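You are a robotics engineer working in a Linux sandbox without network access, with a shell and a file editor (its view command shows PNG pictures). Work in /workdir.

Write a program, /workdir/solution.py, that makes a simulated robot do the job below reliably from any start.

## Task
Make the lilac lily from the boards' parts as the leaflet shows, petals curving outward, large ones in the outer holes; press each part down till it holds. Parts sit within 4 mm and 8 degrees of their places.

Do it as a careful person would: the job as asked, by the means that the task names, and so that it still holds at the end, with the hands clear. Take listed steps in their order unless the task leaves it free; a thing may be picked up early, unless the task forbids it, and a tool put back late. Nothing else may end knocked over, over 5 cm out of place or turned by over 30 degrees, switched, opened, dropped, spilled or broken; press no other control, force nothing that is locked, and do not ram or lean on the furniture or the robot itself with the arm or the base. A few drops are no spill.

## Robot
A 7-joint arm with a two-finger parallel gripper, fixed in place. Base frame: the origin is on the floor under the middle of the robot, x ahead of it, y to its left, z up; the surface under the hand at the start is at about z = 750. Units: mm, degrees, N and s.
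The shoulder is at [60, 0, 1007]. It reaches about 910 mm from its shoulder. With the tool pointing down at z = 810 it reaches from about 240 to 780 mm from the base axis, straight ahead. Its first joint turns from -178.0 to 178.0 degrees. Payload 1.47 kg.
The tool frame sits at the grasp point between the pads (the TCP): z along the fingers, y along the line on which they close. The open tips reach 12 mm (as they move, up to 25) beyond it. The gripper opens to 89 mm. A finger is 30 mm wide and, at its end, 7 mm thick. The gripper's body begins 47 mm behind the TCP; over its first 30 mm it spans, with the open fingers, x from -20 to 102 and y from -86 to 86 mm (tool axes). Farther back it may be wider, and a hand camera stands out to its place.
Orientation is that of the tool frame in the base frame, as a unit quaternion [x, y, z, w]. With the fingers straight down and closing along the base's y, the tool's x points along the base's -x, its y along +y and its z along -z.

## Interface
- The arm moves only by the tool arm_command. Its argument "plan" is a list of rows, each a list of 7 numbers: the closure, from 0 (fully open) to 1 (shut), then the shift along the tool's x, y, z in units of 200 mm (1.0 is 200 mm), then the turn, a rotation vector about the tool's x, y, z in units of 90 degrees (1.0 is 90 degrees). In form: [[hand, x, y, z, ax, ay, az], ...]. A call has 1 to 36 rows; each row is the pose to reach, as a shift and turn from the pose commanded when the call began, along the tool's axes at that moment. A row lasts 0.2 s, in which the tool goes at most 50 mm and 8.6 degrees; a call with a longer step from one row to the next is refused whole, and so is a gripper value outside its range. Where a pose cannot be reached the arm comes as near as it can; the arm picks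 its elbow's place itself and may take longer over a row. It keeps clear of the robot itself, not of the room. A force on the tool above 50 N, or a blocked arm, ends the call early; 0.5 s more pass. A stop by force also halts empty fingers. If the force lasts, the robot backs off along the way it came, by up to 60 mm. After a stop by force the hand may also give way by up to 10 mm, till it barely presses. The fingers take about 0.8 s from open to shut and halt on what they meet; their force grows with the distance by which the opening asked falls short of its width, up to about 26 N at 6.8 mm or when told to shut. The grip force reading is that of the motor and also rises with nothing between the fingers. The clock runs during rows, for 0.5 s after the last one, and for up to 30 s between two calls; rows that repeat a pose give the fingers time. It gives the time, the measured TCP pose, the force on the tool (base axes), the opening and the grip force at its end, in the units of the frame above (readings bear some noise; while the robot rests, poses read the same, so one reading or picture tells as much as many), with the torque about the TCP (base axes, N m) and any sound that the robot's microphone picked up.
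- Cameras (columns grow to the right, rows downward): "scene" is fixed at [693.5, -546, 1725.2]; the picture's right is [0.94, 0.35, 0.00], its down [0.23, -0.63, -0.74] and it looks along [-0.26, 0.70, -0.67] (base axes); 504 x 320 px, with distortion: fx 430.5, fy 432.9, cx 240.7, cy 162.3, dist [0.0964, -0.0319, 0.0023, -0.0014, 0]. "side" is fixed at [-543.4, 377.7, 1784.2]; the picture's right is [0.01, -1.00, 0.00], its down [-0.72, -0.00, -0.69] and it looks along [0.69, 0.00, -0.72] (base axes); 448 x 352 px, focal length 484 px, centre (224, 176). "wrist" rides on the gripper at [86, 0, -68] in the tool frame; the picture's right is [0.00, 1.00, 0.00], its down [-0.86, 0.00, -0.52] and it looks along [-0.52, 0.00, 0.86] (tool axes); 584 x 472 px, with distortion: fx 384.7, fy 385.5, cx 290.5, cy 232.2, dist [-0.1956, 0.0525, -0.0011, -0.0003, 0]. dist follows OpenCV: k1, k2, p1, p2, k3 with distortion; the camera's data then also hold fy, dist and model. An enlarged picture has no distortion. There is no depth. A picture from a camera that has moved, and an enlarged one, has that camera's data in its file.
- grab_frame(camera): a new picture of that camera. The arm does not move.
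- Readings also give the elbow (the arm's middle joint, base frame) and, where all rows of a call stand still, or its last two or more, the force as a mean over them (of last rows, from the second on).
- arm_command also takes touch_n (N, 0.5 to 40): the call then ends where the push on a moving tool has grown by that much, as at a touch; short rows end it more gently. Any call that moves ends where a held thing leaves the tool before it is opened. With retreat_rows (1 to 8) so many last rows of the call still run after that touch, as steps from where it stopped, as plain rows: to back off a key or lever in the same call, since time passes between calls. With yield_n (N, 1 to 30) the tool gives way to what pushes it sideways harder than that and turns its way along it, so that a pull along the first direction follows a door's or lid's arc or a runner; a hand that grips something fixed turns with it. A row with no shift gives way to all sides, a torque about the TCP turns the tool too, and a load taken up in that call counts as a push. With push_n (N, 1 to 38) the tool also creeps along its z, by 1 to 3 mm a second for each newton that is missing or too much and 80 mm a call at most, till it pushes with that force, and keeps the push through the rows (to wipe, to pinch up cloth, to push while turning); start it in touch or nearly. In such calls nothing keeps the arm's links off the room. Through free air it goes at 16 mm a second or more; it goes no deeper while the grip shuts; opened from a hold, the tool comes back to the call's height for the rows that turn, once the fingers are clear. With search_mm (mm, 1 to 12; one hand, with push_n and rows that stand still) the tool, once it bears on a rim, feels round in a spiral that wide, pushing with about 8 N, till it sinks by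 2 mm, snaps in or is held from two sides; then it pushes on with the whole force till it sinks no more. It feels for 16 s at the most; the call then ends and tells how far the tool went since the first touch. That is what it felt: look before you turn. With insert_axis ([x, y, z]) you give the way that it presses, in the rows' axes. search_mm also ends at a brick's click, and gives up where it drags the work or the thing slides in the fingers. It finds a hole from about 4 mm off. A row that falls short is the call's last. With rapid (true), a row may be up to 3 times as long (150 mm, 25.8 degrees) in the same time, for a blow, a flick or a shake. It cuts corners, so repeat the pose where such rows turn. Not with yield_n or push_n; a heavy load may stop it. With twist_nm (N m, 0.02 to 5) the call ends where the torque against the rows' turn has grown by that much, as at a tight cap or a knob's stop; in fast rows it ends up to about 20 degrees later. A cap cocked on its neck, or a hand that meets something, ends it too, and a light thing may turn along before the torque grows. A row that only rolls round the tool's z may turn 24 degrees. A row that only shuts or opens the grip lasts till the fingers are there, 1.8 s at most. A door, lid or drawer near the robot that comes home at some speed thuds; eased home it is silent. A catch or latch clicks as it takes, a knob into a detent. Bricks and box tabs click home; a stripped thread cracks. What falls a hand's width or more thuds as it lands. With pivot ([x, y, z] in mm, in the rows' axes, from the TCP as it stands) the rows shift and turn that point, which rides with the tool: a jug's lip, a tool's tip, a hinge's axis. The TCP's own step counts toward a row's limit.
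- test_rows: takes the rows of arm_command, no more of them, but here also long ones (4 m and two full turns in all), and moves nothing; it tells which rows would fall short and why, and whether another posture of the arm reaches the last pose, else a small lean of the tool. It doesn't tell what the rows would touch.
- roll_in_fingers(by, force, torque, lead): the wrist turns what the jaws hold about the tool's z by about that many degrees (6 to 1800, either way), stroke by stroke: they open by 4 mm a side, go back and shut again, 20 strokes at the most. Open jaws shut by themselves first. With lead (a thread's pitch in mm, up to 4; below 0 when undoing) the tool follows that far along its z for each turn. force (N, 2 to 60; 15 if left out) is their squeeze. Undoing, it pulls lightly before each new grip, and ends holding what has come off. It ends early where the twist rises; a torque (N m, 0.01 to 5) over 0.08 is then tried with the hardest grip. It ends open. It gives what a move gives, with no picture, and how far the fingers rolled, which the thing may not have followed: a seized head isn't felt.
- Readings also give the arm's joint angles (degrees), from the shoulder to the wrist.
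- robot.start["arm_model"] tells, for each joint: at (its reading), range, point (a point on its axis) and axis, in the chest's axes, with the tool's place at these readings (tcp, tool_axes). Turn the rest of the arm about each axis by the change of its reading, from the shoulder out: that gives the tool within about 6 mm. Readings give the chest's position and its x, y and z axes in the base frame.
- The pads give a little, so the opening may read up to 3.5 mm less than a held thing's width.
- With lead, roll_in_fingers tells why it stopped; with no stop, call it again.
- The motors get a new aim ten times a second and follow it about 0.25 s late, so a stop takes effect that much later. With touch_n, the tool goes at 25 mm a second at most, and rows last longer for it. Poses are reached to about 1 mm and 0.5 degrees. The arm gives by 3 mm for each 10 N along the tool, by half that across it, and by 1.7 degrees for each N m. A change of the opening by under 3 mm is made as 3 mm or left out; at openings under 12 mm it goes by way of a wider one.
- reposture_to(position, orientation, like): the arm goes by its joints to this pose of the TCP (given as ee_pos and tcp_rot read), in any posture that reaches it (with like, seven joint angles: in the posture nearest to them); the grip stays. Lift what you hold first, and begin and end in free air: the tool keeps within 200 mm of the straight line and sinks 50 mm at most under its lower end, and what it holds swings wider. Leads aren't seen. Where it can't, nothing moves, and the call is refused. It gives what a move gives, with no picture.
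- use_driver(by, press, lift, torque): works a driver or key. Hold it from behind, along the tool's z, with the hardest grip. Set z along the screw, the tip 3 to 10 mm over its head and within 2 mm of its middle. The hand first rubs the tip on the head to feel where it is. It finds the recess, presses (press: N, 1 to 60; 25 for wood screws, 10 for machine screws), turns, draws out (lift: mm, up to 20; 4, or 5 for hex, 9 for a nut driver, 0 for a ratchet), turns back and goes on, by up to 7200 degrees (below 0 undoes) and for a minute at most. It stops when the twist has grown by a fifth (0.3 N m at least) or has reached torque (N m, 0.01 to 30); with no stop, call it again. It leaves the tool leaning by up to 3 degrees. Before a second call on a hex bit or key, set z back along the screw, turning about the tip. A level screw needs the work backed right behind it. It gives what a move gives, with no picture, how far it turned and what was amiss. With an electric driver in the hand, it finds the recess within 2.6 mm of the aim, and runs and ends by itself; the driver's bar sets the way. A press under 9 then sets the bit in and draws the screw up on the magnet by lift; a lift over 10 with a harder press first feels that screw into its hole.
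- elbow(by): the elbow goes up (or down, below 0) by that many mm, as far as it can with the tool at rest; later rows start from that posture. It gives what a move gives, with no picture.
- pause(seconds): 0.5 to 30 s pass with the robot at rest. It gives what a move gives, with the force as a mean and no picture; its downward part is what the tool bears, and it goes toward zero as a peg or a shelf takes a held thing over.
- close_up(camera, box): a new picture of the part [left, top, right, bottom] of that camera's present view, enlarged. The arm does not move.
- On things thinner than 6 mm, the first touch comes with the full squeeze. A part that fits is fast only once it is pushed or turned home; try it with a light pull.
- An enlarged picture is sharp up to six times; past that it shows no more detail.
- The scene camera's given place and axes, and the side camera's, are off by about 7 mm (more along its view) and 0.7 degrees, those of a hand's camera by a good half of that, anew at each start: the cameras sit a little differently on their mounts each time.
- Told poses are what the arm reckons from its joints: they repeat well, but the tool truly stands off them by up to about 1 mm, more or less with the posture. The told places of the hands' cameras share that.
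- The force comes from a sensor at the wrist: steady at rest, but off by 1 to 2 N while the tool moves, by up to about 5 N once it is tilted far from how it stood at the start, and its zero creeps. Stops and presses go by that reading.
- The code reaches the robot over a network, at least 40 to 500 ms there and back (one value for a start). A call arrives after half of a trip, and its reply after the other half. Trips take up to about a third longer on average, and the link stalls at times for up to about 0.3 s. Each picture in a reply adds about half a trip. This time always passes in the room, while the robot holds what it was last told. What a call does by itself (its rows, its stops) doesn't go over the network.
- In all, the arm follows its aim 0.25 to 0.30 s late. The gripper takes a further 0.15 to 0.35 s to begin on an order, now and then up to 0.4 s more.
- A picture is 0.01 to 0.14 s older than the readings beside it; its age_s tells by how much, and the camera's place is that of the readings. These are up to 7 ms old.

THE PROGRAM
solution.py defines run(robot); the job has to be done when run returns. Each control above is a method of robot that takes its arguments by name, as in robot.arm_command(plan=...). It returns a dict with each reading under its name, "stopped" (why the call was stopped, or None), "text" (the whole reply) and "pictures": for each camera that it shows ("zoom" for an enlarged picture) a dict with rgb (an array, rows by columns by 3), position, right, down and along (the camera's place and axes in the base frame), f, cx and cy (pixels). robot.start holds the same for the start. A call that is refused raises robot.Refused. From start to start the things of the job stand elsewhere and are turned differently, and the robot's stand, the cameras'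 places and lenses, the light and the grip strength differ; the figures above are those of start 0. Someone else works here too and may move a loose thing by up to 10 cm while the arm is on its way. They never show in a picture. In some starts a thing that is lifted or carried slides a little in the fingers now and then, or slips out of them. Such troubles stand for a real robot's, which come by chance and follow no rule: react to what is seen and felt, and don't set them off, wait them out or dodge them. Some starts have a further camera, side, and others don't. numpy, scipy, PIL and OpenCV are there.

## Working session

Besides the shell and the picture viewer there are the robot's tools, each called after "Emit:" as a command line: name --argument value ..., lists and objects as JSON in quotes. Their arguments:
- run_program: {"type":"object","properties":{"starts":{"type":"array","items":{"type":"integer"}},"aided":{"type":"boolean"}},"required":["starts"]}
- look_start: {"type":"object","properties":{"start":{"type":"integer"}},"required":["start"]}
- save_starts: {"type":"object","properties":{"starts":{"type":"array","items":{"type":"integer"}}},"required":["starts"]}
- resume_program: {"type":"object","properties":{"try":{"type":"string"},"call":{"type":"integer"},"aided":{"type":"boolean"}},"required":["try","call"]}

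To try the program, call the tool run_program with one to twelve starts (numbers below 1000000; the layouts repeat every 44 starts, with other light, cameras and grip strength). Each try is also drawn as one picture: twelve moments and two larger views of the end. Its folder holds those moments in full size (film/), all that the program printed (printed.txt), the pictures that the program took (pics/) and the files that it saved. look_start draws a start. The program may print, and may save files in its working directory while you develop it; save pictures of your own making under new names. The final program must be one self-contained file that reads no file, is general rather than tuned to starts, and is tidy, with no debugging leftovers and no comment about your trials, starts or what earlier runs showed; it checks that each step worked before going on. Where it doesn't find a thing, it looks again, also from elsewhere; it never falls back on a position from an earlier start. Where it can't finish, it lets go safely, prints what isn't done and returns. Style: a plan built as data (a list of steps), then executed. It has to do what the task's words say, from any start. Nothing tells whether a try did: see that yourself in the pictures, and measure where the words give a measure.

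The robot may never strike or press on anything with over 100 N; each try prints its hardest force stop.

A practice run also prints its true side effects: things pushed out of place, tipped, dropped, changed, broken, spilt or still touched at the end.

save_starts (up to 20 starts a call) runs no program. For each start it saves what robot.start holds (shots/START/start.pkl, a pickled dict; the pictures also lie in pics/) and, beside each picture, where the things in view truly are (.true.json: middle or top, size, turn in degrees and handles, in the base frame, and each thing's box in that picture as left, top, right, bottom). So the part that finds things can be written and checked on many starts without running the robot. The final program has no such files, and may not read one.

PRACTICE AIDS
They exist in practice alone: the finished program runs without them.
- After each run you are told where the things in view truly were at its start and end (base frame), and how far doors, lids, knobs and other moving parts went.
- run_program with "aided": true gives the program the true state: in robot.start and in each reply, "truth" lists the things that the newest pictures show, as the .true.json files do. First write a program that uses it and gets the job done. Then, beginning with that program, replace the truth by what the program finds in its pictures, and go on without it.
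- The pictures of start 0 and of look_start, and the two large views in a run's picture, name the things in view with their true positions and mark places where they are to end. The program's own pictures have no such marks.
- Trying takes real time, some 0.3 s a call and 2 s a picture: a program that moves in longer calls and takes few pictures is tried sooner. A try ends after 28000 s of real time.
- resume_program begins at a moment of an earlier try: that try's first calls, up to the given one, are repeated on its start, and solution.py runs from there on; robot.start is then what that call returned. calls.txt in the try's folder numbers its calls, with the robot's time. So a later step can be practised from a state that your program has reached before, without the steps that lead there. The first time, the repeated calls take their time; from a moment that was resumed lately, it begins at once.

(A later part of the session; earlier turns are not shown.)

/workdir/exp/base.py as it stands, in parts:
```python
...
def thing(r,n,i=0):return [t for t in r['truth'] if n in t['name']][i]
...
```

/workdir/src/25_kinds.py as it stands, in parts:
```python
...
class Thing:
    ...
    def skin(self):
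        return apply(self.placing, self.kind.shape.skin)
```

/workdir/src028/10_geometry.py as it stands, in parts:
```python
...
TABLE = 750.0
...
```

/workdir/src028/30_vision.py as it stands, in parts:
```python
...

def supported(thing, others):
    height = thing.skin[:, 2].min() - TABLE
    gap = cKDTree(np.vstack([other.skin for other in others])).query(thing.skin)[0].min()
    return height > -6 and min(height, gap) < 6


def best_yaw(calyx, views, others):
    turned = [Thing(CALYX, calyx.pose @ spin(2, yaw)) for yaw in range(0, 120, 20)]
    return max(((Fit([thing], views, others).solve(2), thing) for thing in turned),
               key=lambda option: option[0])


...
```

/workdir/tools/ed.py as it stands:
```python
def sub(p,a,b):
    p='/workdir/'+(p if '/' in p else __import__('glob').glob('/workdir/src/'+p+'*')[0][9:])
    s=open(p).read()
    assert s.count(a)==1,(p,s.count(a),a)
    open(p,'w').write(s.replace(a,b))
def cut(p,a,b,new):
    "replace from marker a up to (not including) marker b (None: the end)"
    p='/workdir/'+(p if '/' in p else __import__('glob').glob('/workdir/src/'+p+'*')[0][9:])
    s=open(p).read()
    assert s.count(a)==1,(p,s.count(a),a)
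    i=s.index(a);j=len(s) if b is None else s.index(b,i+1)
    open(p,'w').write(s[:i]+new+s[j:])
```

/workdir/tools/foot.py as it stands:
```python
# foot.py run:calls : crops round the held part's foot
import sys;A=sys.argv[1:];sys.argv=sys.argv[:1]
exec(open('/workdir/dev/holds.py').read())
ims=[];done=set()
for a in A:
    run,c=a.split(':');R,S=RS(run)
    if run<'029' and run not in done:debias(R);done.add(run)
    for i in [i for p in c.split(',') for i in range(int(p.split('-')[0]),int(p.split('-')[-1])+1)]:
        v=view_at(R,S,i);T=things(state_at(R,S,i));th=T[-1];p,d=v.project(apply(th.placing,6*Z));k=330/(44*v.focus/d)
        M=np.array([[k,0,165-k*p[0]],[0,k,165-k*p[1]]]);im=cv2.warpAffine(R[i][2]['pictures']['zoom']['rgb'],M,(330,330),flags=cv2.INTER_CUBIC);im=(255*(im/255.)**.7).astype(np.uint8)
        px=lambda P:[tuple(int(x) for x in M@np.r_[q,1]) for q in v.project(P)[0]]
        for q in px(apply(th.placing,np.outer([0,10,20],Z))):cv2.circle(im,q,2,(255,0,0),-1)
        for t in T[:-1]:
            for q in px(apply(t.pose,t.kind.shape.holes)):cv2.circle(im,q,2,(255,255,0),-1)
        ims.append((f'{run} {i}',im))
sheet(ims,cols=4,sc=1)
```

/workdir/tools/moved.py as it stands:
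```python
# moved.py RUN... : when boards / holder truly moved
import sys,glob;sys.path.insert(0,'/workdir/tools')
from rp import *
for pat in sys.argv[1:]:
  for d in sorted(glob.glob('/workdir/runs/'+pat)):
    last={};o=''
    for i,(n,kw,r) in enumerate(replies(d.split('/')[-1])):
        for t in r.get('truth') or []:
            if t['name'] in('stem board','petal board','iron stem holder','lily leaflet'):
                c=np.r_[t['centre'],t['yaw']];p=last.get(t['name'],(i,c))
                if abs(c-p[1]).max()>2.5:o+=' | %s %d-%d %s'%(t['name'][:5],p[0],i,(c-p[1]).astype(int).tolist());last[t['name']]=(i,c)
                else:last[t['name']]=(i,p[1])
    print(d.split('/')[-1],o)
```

```bash
cd /workdir; cp -r src src030; python tools/tr.py '030*' | cut -c1-260; python tools/moved.py '030*'
```

```text
== 030_start16
 3.4/25.1 m [0 0 0 0 0 0] |40 REST => F up[88 -45 15] |73 REST => F up[-83 -51 21]
81 stem c10 up[2 3 100] h[0 0 135] w6.0 t2: 6.1/27.1 m.87 [0 -1 0 0 0 0] |98 HOME press SNAP F12@109 => T up[0 0 100] ***170.6s
117 leaf c16 up[0 -2 100] h[0 0 30] w14.0 t1: 12.5/1.4 m.84 [0 -1 0 1 0 0] |134 HOME LEFT => T up[1 1 100] ***214.1s
149 calyx c10 up[-1 -1 100] h[0 0 42] w46.0 t1: 46.0/27.8 m.83 [0 -1 0 -1 0 0] |167 HOME press SNAP F16@178 F8@179 => T up[0 -2 100] ***257.7s
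186 large c70 up[-100 -2 -3] h[-15 40 70] w14.8 t37: 6.1/27.2 m.78 [0 -1 0 -1 0 6] |205 STAND => T up[1 -10 100]
220 large c15 up[1 -10 100] h[0 22 78] w37.3 t5: 17.1/27.9 m.91 [0 -1 2 0 0 -1] |238 HOME press SNAP F8@249 => T up[1 0 100] ***347.1s
257 large c73 up[-82 -30 49] h[-15 26 63] w13.3 t25: 5.3/26.8 m.82 [-5 -2 -4 -3 13 -1] |277 REST => F up[-91 -25 33]
296 large c98 up[-91 -25 33] h[-15 40 70] w14.8 t38: 6.5/27.9 m.82 [0 -1 -1 -2 3 5] |315 STAND press => T up[-5 -10 99]
332 large c23 up[-5 -10 99] h[0 22 72] w37.3 t6: 17.1/25.0 m.77 [-1 0 1 2 1 2] |350 HOME press SNAP F10@361 => T up[1 -1 100] ***500.3s
370 large c46 up[-70 -52 50] h[-29 23 79] w8.9 t0: !383 large petal: it was not where it had been seen
383 large c78 up[-91 -25 33] h[-20 28 65] w13.3 t31: 4.9/26.2 m.86 [-1 -1 2 -4 -1 7] |403 STAND => T up[0 -12 99]
418 large c21 up[0 -12 99] h[0 22 72] w37.3 t7: 17.1/26.6 m.83 [0 -1 1 0 0 -1] |438 HOME press SNAP F9@449 => T up[-1 -2 100] ***614.4s
457 small c55 up[88 -45 15] h[17 10 66] w11.6 t35: 4.6/25.9 m.78 [0 -1 1 4 -2 -4] |476 STAND => T up[5 -10 99]
491 small c54 up[5 -10 99] h[0 10 91] w27.1 t24: 12.9/27.9 m.91 [0 -1 1 0 0 0] |510 HOME press SNAP F10@525 => T up[0 -2 100] ***707.1s
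533 small c70 up[-83 -51 21] h[-19 10 67] w11.6 t32: !561 small petal: it is not in the fingers
561 small c91 up[-84 -50 21] h[-17 10 66] w11.6 t32: 4.6/25.8 m.77 [-2 0 0 4 3 1] |585 STAND press => T up[-2 -10 100]
601 small c60 up[-2 -10 100] h[0 13 92] w27.1 t9: 12.9/28.6 m.91 [0 -2 0 -2 0 2] |621 HOME 12.9/28.2 m.72 [0 -3 2 -2 -4 2] press SNAP F9@636 => T up[1 -1 100] ***861.0s
644 small c60 up[-62 -73 28] h[-9 2 78] w24.8 t0: 5.7/26.6 m [0 0 0 0 0 0] |659 REST => F up[-83 -52 21]
667 small c71 up[-83 -52 21] h[-19 10 67] w11.6 t33: 4.6/25.9 m.79 [0 -1 0 -5 1 6] |687 STAND press => T up[0 -10 99]
703 small c66 up[0 -10 99] h[0 13 92] w27.1 t9: 12.9/27.7 m.90 [-1 -1 1 -1 0 0] |722 HOME press SNAP F9@737 => T up[-1 -4 100] ***993.2s
744 stamen c26 up[0 0 100] h[0 0 105] w19.8 t0: 21.3/28.0 m.74 [0 0 1 0 0 -1] |763 HOME press SNAP F9@778 => T up[0 0 100] ***1055.8s !803 The lily is complete.
== 030_start29
 5.1/26.5 m [0 0 0 0 0 0] |41 REST => F up[-91 -24 32]
49 stem c10 up[2 2 100] h[0 0 135] w6.0 t2: 6.1/27.1 m.91 [0 0 0 0 0 3] |66 HOME press SNAP F11@77 => T up[0 0 100] ***108.1s
85 leaf c15 up[0 0 100] h[0 0 30] w14.0 t0: 12.5/1.1 m.81 [0 0 0 0 0 0] |102 HOME => T up[0 -1 100] ***143.8s
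117 calyx c9 up[-1 -1 100] h[0 0 42] w45.9 t1: 45.4/0.0 m.85 [1 0 3 -1 4 -4] |135 HOME press SNAP F13@146 F7@147 => T up[0 -1 100] ***177.6s
155 large c12 up[0 -5 100] h[0 29 76] w37.3 t3: 17.3/27.1 m.88 [0 -1 1 -3 0 -2] |173 HOME press press F9@185 press F12@189 F8@190 !194 large petal: it did not snap in |197 HOME !200 large petal: it sits askew in the fingers |204 REST => F up[-15 -86 49]
221 large c58 up[-91 -24 32] h[-14 25 62] w13.3 t31: 5.1/26.4 m.80 [0 0 1 -2 -4 2] |239 STAND => T up[-4 -17 98]
254 large c26 up[-4 -17 98] h[0 19 74] w37.3 t6: 17.3/27.4 m.82 [0 0 1 -1 0 0] |273 HOME press SNAP F9@284 => T up[0 0 100] ***328.9s
293 large c83 up[-91 -24 32] h[-14 19 57] w12.6 t29: 7.7/15.2 m.80 [0 -1 2 -3 -3 5] |311 STAND => T up[-2 -4 100]
326 large c15 up[-2 -4 100] h[0 29 76] w37.3 t3: 17.3/28.0 m.87 [0 0 2 1 0 0] |346 HOME press SNAP F9@357 => T up[0 -1 100] ***412.1s
365 large c44 up[-57 -60 57] h[-25 40 86] w8.7 t0: F8@374 F8@375 4.5/26.4 m [0 0 0 0 0 0] |381 REST => F up[-38 -69 61]
398 large c70 up[-91 -25 33] h[-14 25 62] w13.3 t31: 5.1/27.2 m.71 [0 -1 2 -1 -6 3] |416 STAND 5.1/27.2 m.75 [0 0 0 -1 -3 3] => T up[-2 -4 100]
431 large c21 up[-2 -4 100] h[0 29 76] w37.3 t2: !434 large petal: the arm was stopped on its way
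434 large c26 up[-2 -4 100] h[0 26 77] w37.3 t17: 17.3/27.9 m.76 [-1 1 0 2 0 -3] |453 HOME press SNAP F10@464 => T up[0 0 100] ***534.7s
472 small c63 up[-79 -53 31] h[-15 10 65] w11.6 t26: !485 small petal: it was not where it had been seen
485 small c71 up[-80 -52 30] h[-22 11 69] w11.6 t26: 4.5/25.7 m.76 [-1 -1 -5 -4 5 4] |503 STAND => T up[-3 -12 99]
518 small c52 up[-3 -12 99] h[0 -9 76] w27.1 t23: 12.8/27.9 m.80 [1 0 2 0 -2 0] |540 HOME 12.8/27.9 m.72 [0 0 -1 0 3 0] press SNAP F10@555 => T up[-2 0 100] ***640.7s
571 small c86 up[-61 -74 29] h[-22 11 69] w11.6 t31: 6.1/27.4 m.80 [0 -1 -5 -4 10 8] |589 STAND => F up[-22 28 94]
618 small c57 up[90 -39 19] h[19 10 67] w11.6 t31: 4.8/26.0 m.83 [-3 0 -4 1 11 -2] |638 REST => F up[90 -38 20]
649 small c88 up[-96 -7 27] h[-21 4 52] w9.2 t10: !661 small petal: it was not where it had been seen
661 small c91 up[90 -38 20] h[19 10 67] w11.6 t31: 4.5/26.7 m.75 [2 0 -1 5 -1 -3] |679 STAND => T up[3 -11 99]
694 small c54 up[3 -11 99] h[0 3 88] w27.1 t24: 12.8/27.8 m.88 [1 -1 1 0 0 2] |713 HOME press SNAP F9@728 => T up[0 0 100] ***813.6s
735 small c80 up[-76 -55 36] h[-19 10 67] w11.6 t23: 4.5/26.1 m.82 [2 0 -2 -4 -5 4] |754 STAND => T up[-6 -9 99]
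769 small c63 up[-6 -9 99] h[0 16 93] w27.1 t6: 12.8/27.9 m.90 [0 0 0 1 0 -1] !802 small petal: it is not in the fingers
802 small c41 up[80 -58 14] h[25 -3 68] w6.6 t0: 5.8/27.3 m.05 [0 0 0 0 0 0] |818 REST => F up[90 -40 20]
826 small c64 up[90 -40 20] h[19 7 61] w10.6 t29: 3.8/25.7 m.83 [-1 0 -1 3 2 -2] |844 STAND => T up[5 -10 99]
859 small c60 up[5 -10 99] h[0 12 95] w27.1 t10: 12.8/27.9 m.87 [-1 -1 0 0 0 0] |878 HOME press SNAP F9@893 => T up[0 0 100] ***994.1s
908 stamen c29 up[-1 0 100] h[0 0 105] w19.8 t1: 20.8/27.5 m.72 [0 0 0 0 0 1] |926 HOME press SNAP F10@941 => T up[0 0 100] ***1041.2s !966 The lily is complete.
== 030_start4
26 stem c11 up[2 2 100] h[0 0 135] w6.0 t2: 6.0/26.9 m.84 [2 0 0 0 -1 1] |43 HOME press SNAP F13@57 F8@58 => T up[0 0 100] ***87.0s
66 leaf c85 up[0 -1 100] h[-64 12 35] w17.5 t30: 4.1/25.6 m [0 0 0 0 0 0] |85 REST => F up[4 31 95]
104 leaf c116 up[0 -97 23] h[39 -23 19] w9.0 t15: 6.8/9.4 m.72 [0 -2 -1 -7 1 -6] |122 HOME => T up[0 -2 100] ***187.4s
140 calyx c10 up[-1 1 100] h[0 0 42] w45.9 t1: 46.1/27.3 m.74 [0 0 0 1 -1 -1] |157 HOME press SNAP F15@168 F9@169 F7@170 => T up[2 1 100] ***225.8s
177 large c29 up[0 -6 100] h[0 29 76] w37.3 t4: 17.7/24.7 m.89 [0 0 1 0 0 0] |195 HOME press SNAP F9@206 => T up[0 -2 100] ***271.5s
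215 large c86 up[-85 -26 45] h[-24 30 67] w13.3 t25: 5.3/26.2 m.91 [-2 0 -3 -3 6 6] |235 STAND => T up[-2 -10 100]
250 large c20 up[-2 -10 100] h[0 22 72] w37.3 t6: 17.2/23.3 m.86 [0 2 0 10 1 7] |269 HOME press SNAP F10@280 => T up[-1 1 100] ***358.4s
289 large c133 up[0 73 -69] h[10 9 -3] w6.9 t56: 2.4/24.5 m [0 0 0 0 0 0] |306 REST => F up[93 -24 29]
324 large c62 up[92 -22 32] h[14 25 62] w13.3 t30: 5.3/26.8 m.82 [-1 0 -1 0 2 -1] |343 STAND => T up[0 -5 100]
358 large c24 up[0 -5 100] h[0 26 76] w37.3 t12: 17.2/28.2 m.88 [0 0 0 -1 0 0] |376 HOME press SNAP F10@387 => T up[0 -1 100] ***506.7s
404 small c57 up[-80 -52 32] h[-14 9 64] w11.6 t25: 4.4/26.4 m.80 [-1 0 6 -4 -6 5] |422 STAND press !433 small petal: it did not find the hole |436 STAND press => T up[-1 -10 100]
452 small c56 up[-1 -10 100] h[0 -9 76] w27.1 t24: 12.8/27.8 m.90 [-1 0 0 0 1 1] |471 HOME press SNAP F10@486 => T up[-1 0 100] ***604.1s
494 small c86 up[1 97 -25] h[-3 50 90] w8.7 t30: 3.2/25.3 m [0 0 0 0 0 0] |511 REST => F up[-60 32 73]
531 small c77 up[-83 -50 24] h[-22 15 75] w12.5 t34: 4.4/25.9 m.77 [-1 -1 -1 -5 1 5] |551 STAND => T up[-3 -8 100]
566 small c57 up[-3 -8 100] h[0 5 86] w27.1 t25: 12.8/27.9 m.86 [0 0 1 1 0 2] |586 HOME press SNAP F10@601 => T up[-1 4 100] ***758.4s
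610 small c101 up[-79 -54 30] h[-21 4 52] w9.2 t12: 4.4/25.5 m.74 [2 -1 -4 -1 -7 1] |629 STAND => T up[0 -6 100]
644 small c66 up[0 -6 100] h[0 12 94] w27.1 t4: 12.8/28.0 m.88 [-1 0 0 -1 1 0] |663 HOME press SNAP F9@678 => T up[-1 -2 100] ***848.0s
686 stamen c31 up[-1 0 100] h[-3 0 104] w20.0 t15: 20.4/28.0 m.61 [-2 0 2 -2 1 -6] |705 HOME 20.4/28.0 m.57 [0 0 8 -2 2 -6] press SNAP F10@720 => T up[0 0 100] ***924.3s !746 The lily is complete.
== 030_start8
 4.0/23.0 m [0 0 0 0 0 0] |42 REST => F up[-83 -51 21]
59 stem c11 up[2 2 100] h[0 0 135] w6.0 t2: 6.0/24.3 m.85 [0 0 0 0 0 -2] |76 HOME press SNAP F12@87 => T up[0 0 100] ***129.0s
96 leaf c21 up[0 0 100] h[0 0 33] w14.0 t0: 12.8/1.3 m.81 [0 0 -1 0 1 0] |114 HOME => T up[0 3 100] ***165.0s
129 calyx c12 up[-1 -1 100] h[0 0 42] w45.9 t1: 46.0/25.0 m.77 [0 0 0 0 0 0] |148 HOME press SNAP F14@159 F8@160 => T up[1 0 100] ***203.3s
168 large c20 up[1 -6 100] h[0 22 72] w37.3 t3: 17.5/24.5 m.93 [1 0 2 0 -1 1] |187 HOME press SNAP F9@198 => T up[0 0 100] ***244.4s
206 large c73 up[-86 -26 44] h[-14 31 66] w13.9 t30: 5.2/24.2 m.68 [0 0 0 -1 0 -1] |225 STAND => T up[-1 -14 99]
240 large c17 up[-1 -14 99] h[0 22 72] w37.3 t8: 17.5/23.8 m.92 [-1 0 1 0 1 1] |258 HOME press SNAP F10@269 => T up[0 -2 100] ***318.6s !340 no large petal could be found !341 Not done: large petal, small petal, small petal, small petal, stamen bunch
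030_start16  | petal 214-215 [4, 0, 0, 1] | petal 267-268 [4, 3, 0, 1] | petal 326-327 [1, -3, 0, 0]
030_start29  | iron  193-194 [2, 5, 0, 5] | petal 374-375 [0, -3, 0, 0] | petal 375-376 [-2, -3, 0, 2]
030_start4  | petal 441-442 [-4, 2, 0, 0]
030_start8 
```

View /workdir/runs/030_start4/film.png

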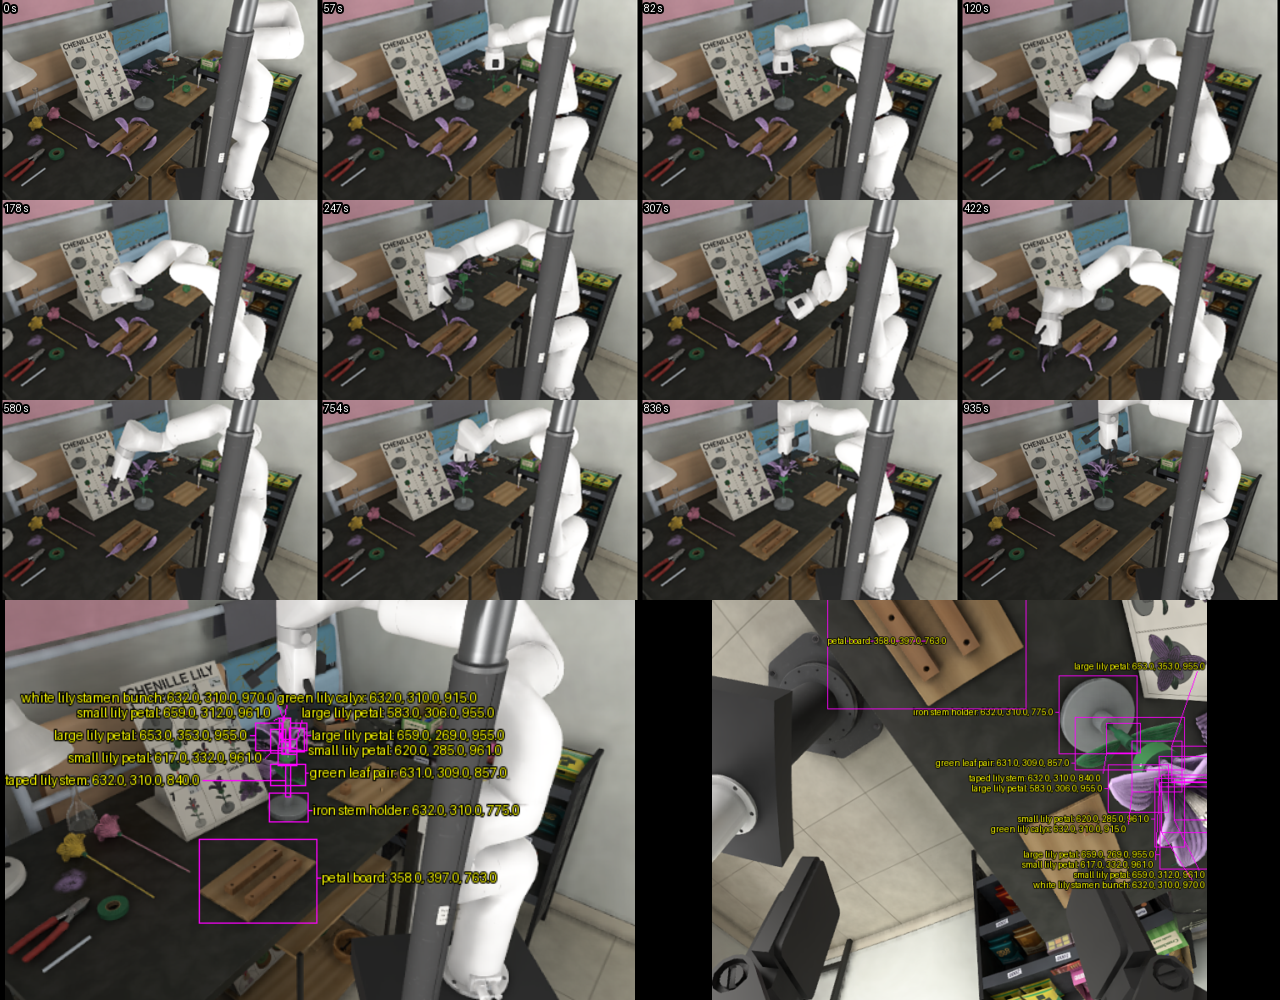

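```bash
cd /workdir && grep -A12 "take_stock" runs/030_start8/log.txt | cut -c1-200 | head -14; python tools/lg.py 030_start8 275 300 | cut -c1-200;  python tools/ov.py 3 0.9 030_start8:280,282,284,285,286,287
```

```text
  27   28.9 < take_stock [array([-3.8, -1.3, -0.5, -0.2, -0.2,  0. ]), array([ 5.6,  1.2, -4.7,  0.2,  0.3, -0.3]), array([ 2.9,  0.6, -3.3,  0.1, -0.2,  0.2])]
      petal board@[172.1 513.  750. ] err[-1.  0. -0.] tilt 0/0 yaw -45/-45
      stem board@[589.8 176.8 750.2] err[-0.2 -0.2  0.2] tilt 0/0 yaw -33/-33
      holder@[433.7 435.  749.9] err[-0.3  0.  -0.1] tilt 0/0 yaw 3/-47
      large petal@[235.7 469.7 758.8] err[-0.2  0.7 -0.7] tilt 3/3 yaw -45/-46
      small petal@[348.6 507.6 751.5] err[-0.2  0.6 -0.2] tilt 71/71 yaw 141/140
      large petal@[243.2 627.6 751.7] err[-1.1  1.2  0.1] tilt 64/64 yaw 135/135
      small petal@[189.7 610.8 763. ] err[-0.8  0.2 -0.5] tilt 105/105 yaw 86/86
      small petal@[ 84.9 435.  752.2] err[-0.6 -0.4  0.4] tilt 78/78 yaw -109/-110
      stem@[538.2 253.  757. ] err[ 0.1  0.5 -1.1] tilt 2/2 yaw -33/-33
      calyx@[405.3 261.8 750. ] err[ 0.1 -0.  -0.1] tilt 1/0 yaw 86/86
      leaf pair@[549.7 122.9 757.5] err[ 0.7 -0.1 -0.4] tilt 0/0 yaw -146/-146
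      stamen bunch@[625.6 104.9 759.7] err[-0.2  0.4  0.7] tilt 1/0 yaw -35/-33 cpu 22.7
277 fit confirm 0.82 [0.1 0 -0.1 0 0 -0.2] large err[0.8 0 -0.2] tilt 1/0 yaw 92/92
277 fit inspect 0.82 large err[1 0.1 -0.4] tilt 1/0 yaw 92/92
277 < inspect True [0.1 -0.6 1 -0.9 -0.2 0.3] up [0.3 -1.5 100]
277 < carry_out ======== large None cpu 4.7
277 > look_again (array([167.3, 507.9, 770]), 330)
286 < find_again board err[-0.5 0 -0.9] tilt 0/0 yaw -45/-45
286 > look_again (array([434.3, 434.8, 770]), 330)
295 < find_again holder err[0.3 -0.2 -1] tilt 0/0 yaw 2/-47
295 > look_again (array([144.7, 696.9, 770]), 330)
```

View /workdir/view/m.png

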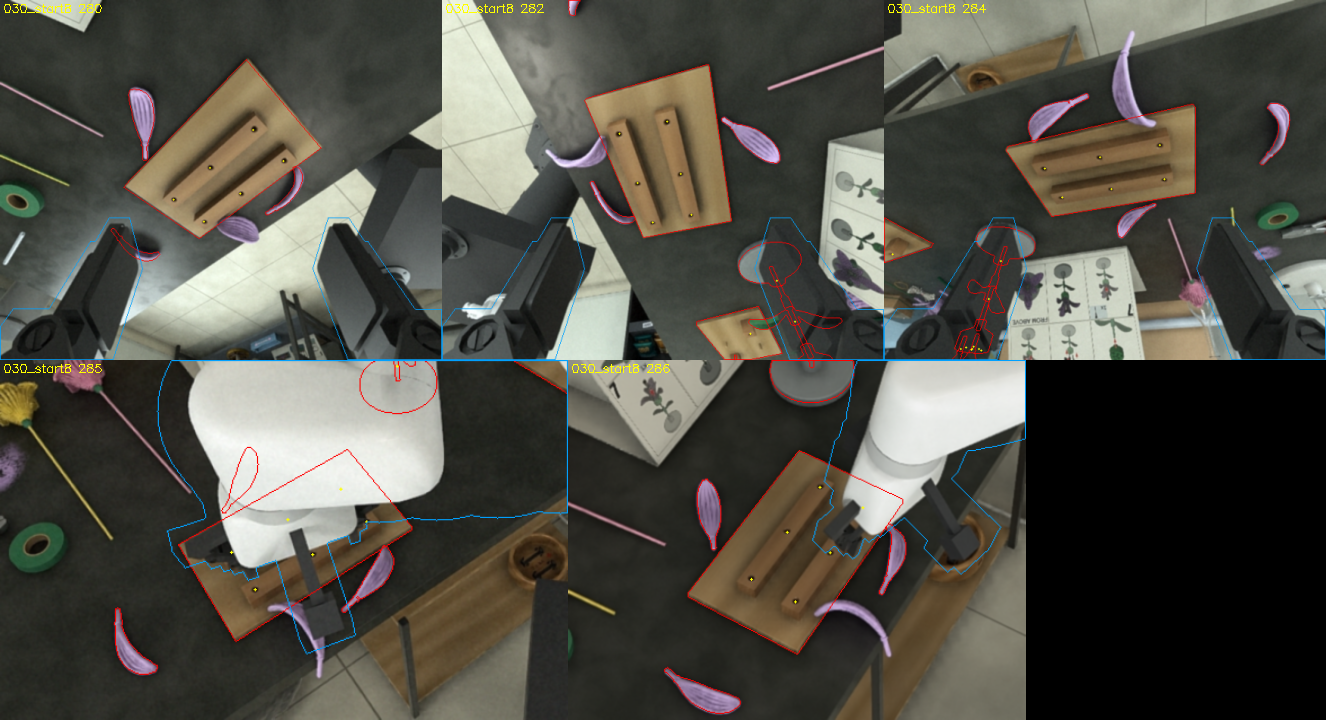

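```bash
cd /workdir && PYTHONPATH=tools python - <<'E'
from ed import *
cut('30','def supported(','def best_yaw','''def supported(thing, others):
    """Whether a thing rests on something; an end of it may hang over the table's edge."""
    heights = thing.skin[:, 2] - TABLE
    gap = cKDTree(np.vstack([other.skin for other in others])).query(thing.skin)[0].min()
    return np.percentile(heights, 20) > -3 and min(heights.min(), gap) < 6


''')
E
sed -n 1,40p tools/ov.py; python tools/lg.py 030_start29 173 204 v| cut -c1-200; python tools/lg.py 030_start29 425 436 v| cut -c1-260; python tools/foot.py 030_start29:173,177,181,197
```

```text
# ov.py cols scale run:calls ...  -> pictures with the model outlines as believed just after each
exec(open('/workdir/dev/off.py').read())
K={k.name:k for k in (HOLDER,PETAL_BOARD,STEM_BOARD,*GRIP_MAKERS)}
def states(run):
    f=open(path(run)+'/states.pkl','rb');o=[]
    while True:
        try:o.append(pickle.load(f))
        except Exception:return o
def things(st):
    o=[]
    for n,p,pi,sc in st[2]:t=Thing(K[n],p);t.tool,t.scale=pi,sc;o.append(t)
    return o
class Replay:
    def __init__(s,R,i):s.start=R[0][2];s.r=R[i][2]
    def close_up(s,**k):return s.r
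def state_at(R,S,i):
    while i+1<len(R) and R[i+1][0]=='close_up':i+=1
    return ([s for s in S if s[0]==i][-1:] or [s for s in S if s[0]<i][-1:] or S[:1])[0]
def view_at(R,S,i,mounts=None):
    arm=Arm(Replay(R,i));arm.read(next(R[j][2] for j in range(i,-1,-1) if 'gripper_width' in R[j][2]),np.eye(4))
    c=Camera(arm,R[i][1]['camera']);c.mount=(mounts or state_at(R,S,i)[1])[c.name];p=R[i][2]['pictures']['zoom'];P=camera_pose(p)
    d=P[:3,:3]@unit(np.r_[(np.array(p['rgb'].shape[1::-1])/2-[p['cx'],p['cy']])/p['f'],1]);L=next(s for s in S if s[4] is not None)[4][1]
    spot=P[:3,3]+d*min(1900 if c.fixed else 450,(790-P[2,3])/min(d[2],-.01))
    v=c.view(spot[None],np.c_[L,np.full(len(L),12)]);v.arm=arm;return v
if __name__=='__main__':
  ims=[]
  for a in sys.argv[3:]:
    run,c=a.split(':');R=replies(run);S=states(run)
    for i in [i for p in c.split(',') for i in range(int(p.split('-')[0]),int(p.split('-')[-1])+1)]:
        if i<len(R) and R[i][0]=='close_up':
            v=view_at(R,S,i);im=overlay(v,things(state_at(R,S,i)))
            cv2.drawContours(im,cv2.findContours(v.hidden,cv2.RETR_LIST,cv2.CHAIN_APPROX_NONE)[0],-1,(0,160,255),1)
            ims.append((f'{run} {i}',im))
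  sheet(ims,cols=int(sys.argv[1]),sc=float(sys.argv[2]))
173 . swing [41 18.4 3.8 81 -2.5 81.3 -147.4] dq 9 dt 1.8 off 2
173 > line_up calyx [-14 -8.3 20] final=True up [0 0 100] yaw 120
176 in_hand 0.48 sc 0.48 large@[441.1 384.3 966.1] err[0.7 -3.6 1.1] tilt 2/9 yaw -75/-70
176 < check_hold [0.5 -0.7 0.8 -3.1 0.1 -2.4]
176 fit confirm 0.96 [0 0.2 -0.1 0 0 0] calyx@[427.3 377.8 895.8] err[-0.6 0.7 -0.2] tilt 0/0 yaw 165/165
177 r5 {touch_n: 4} [471.8 389.1 1021.3] F [0.1 -0.4 0.2] w 17.30 25.70
178 r10 {touch_n: 3} [472 388.9 1008.5] F [0.5 -1.1 -0.1] w 17.30 26.00 TOUCH
178 < lower False h 15.0
179 r6 {push_n: 6.2} [471.7 388.9 998.5] F [2 -1.8 1] w 17.30 25.80
182 in_hand 0.47 sc 0.49 large@[442.1 382.9 923.3] err[0.3 -2.8 0.5] tilt 1/9 yaw -75/-70
182 < check_hold [0.5 -0.7 0.8 -3.1 0.1 -2.4]
182 fit confirm 0.91 [-0.5 0.3 0 0 0 0.1] calyx@[426.8 378.1 895.8] err[-0.2 0 -0.2] tilt 0/0 yaw 165/165
182 < insert [0.8 -0.9 4.9]
183 r2 {touch_n: 4} [472.1 388.9 993.6] F [1.3 -1.9 0.3] w 17.30 26.10
183 < lower True h -0.0
184 r6 {push_n: 16.2} [475.2 388.7 989.7] F [4.1 -3 14.7] w 16.60 25.90
185 r1 [474.9 388.4 990] F [4 -2.6 9.2] w 16.60 26.20
186 r1 [474.8 388.2 990.1] F [3.8 -2.7 5.3] w 16.60 25.50
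187 r1 [474.4 388.1 990.6] F [4 -2.4 4.2] w 16.60 25.70
188 r6 {push_n: 24.2} [479.3 387 983.8] F [9.1 -5.1 18.7] w 16.30 23.30
189 r1 [478.8 387 983.5] F [8.7 -4.2 12.1] w 16.30 23.90
190 r1 [477.2 387.3 984.7] F [7.5 -3.6 8] w 16.00 23.00
191 r1 [476.8 387.5 985.2] F [6.7 -3 6.3] w 16.00 22.80
192 r1 [475.7 387.8 986] F [6.3 -2.6 4.6] w 16.00 23.30
193 r8 {touch_n: 5} [473.8 387.6 990.7] F [3.8 -2.1 1] w 15.40 21.40
194 r6 [472.2 389 1040.5] F [-0.1 -0.3 -0.2] w 8.30 4.00
194 PRINT large: it did not snap in
196 < find_again holder@[428.8 382.4 749.9] err[-1.3 0.4 -0.1] tilt 0/0 yaw 3/-34
197 . swing [44.5 20 0.1 78.8 -1.3 81.8 -153.3] dq 8 dt 2.7 off 2
197 > line_up calyx [-14 -8.3 20] final=True up [0 0 100] yaw 120
200 in_hand 0.15 sc 0.48 large@[467.7 397 954.6] err[27.4 -14.7 -24.9] tilt 21/80 yaw -69/15
200 PRINT large: it sits askew in the fingers
202 < find_again holder@[428.8 382.4 749.9] err[-1.3 0.4 -0.1] tilt 0/0 yaw 3/-34
203 . swing [38.8 10.8 -1.5 91.4 -1 78.2 -160.6] dq 12 dt 2.5 off 1
204 . swing [2 36.2 -4.5 105.3 72.5 67.4 -134.1] dq 73 dt 2.4 off 1
204 > line_up board [472 197 0.7] final=False up [0 -85 51] yaw -135
204 < check_hold [0.5 -0.7 0.8 -3.1 0.1 -2.4]
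425 r2 {touch_n: 4} [97.6 483.4 823.1] F [0 -1 2.6] w 5.10 26.50
425 < lower True h 4.2
426 r1 [97.6 483.6 822.4] F [-0.1 -0.6 0.5] w 36.80 0.10
427 r5 [56.1 455.6 855.2] F [-0.1 -0.9 0.3] w 36.80 0.10
428 r1 [55.9 455.8 855.3] F [-0.1 -0.5 0.2] w 89.00 0.00
431 fit confirm 0.87 [0.5 -0.2 0.2 0 0 0] board@[158.1 418.9 749.9] err[0.1 -0.1 -0.1] tilt 0/0 yaw -48/-48
431 fit inspect 0.85 large@[119.4 483.5 759.5] err[-0.1 0.4 0.7] tilt 2/2 yaw 57/57
431 < inspect True [-0.9 -0.9 0.2 -2.2 1.1 4.8] up [-2.1 -3.8 99.9]
431 < choose_pick large@[119 483 759] err[-0.1 0.4 0.7] tilt 2/2 yaw 57/57 cost 21/0 up [-2.1 -3.8 99] hold [0 28 76] z [0 0 -100] w 37 open 51 tilt 2
431 ! refused reposture_to it found no way there; nothing moved [111.6 9.8 12.7 137.5 -70.9 64.6 -70.3] from [104.7 8.5 6.3 139.3 -80.5 56.6 -72.2]
431 ! refused reposture_to it found no way there; nothing moved [108.2 9.1 9.5 138.4 -75.7 60.6 -71.3] from [104.7 8.5 6.3 139.3 -80.5 56.6 -72.2]
432 . swing [106.2 8.8 8.2 138.8 -78.1 58.6 -71.9] dq 2 dt 2.1 off 0
432 ! refused reposture_to it found no way there; nothing moved [108.2 9.1 9.5 138.4 -75.7 60.6 -71.3] from [106.2 8.8 8.2 138.8 -78.1 58.6 -71.9]
433 r1 [19.6 442.4 855.4] F [-0.2 -1 0.1] w 89.00 0.20
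433 ! refused reposture_to it found no way there; nothing moved [111.6 9.8 12.7 137.5 -70.9 64.6 -70.3] from [86.9 10.4 31.3 138.3 -77.9 63.9 -70.8]
433 ! refused reposture_to it found no way there; nothing moved [99.3 10.1 22 137.9 -74.4 64.2 -70.6] from [86.9 10.4 31.3 138.3 -77.9 63.9 -70.8]
434 r1 [0.8 433.8 854.5] F [-0.3 -0.7 0.4] w 89.00 0.10
434 ! refused reposture_to it found no way there; nothing moved [111.6 9.8 12.7 137.5 -70.9 64.6 -70.3] from [77.9 12.9 44.3 137.7 -77.4 68.7 -69.3]
434 PRINT large: the arm was stopped on its way
434 < choose_pick large@[119 483 759] err[-0.1 0.4 0.7] tilt 2/2 yaw 57/57 cost 26/0 up [-2.1 -3.8 99] hold [0 26 77] z [0 -25 -96] w 37 open 51 tilt 17
435 . swing [92.3 19.3 1.3 99.1 -14 73.5 132] dq 201 dt 5.3 off 3
436 . swing [92.2 20.3 1.4 100.5 -14.3 71.2 132.6] dq 3 dt 0.9 off 3Traceback (most recent call last):
  File "/workdir/tools/foot.py", line 9, in <module>
    v=view_at(R,S,i);T=things(state_at(R,S,i));th=T[-1];p,d=v.project(apply(th.placing,6*Z));k=330/(44*v.focus/d)
  File "<string>", line 21, in view_at
KeyError: 'camera'
```

View /workdir/view/m.png

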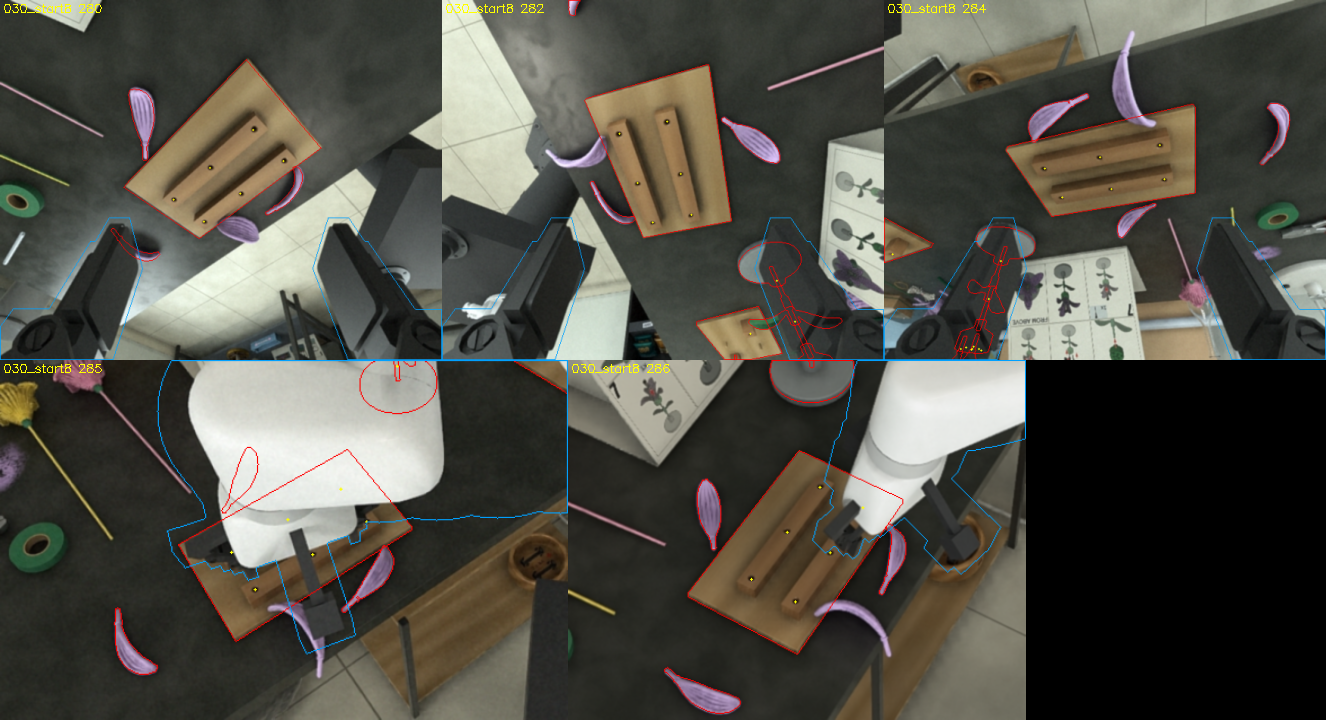

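```bash
cd /workdir; ls; wc src/*
```

```text
__pycache__
dev
exp
pics
runs
shots
solution.py
src
src019
src024
src026
src027
src028
src030
start0
tools
view
  201  1120  7574 src/10_geometry.py
   93   538  4552 src/20_shapes.py
  107   603  4318 src/25_kinds.py
  384  2280 19913 src/30_vision.py
  230  1239 10690 src/40_arm.py
  306  1826 15563 src/50_bench.py
  105   673  4906 src/60_grips.py
  210  1466 11406 src/70_planner.py
  322  1569 15164 src/80_hands.py
   49   216  1826 src/90_plan.py
 2007 11530 95912 total
```

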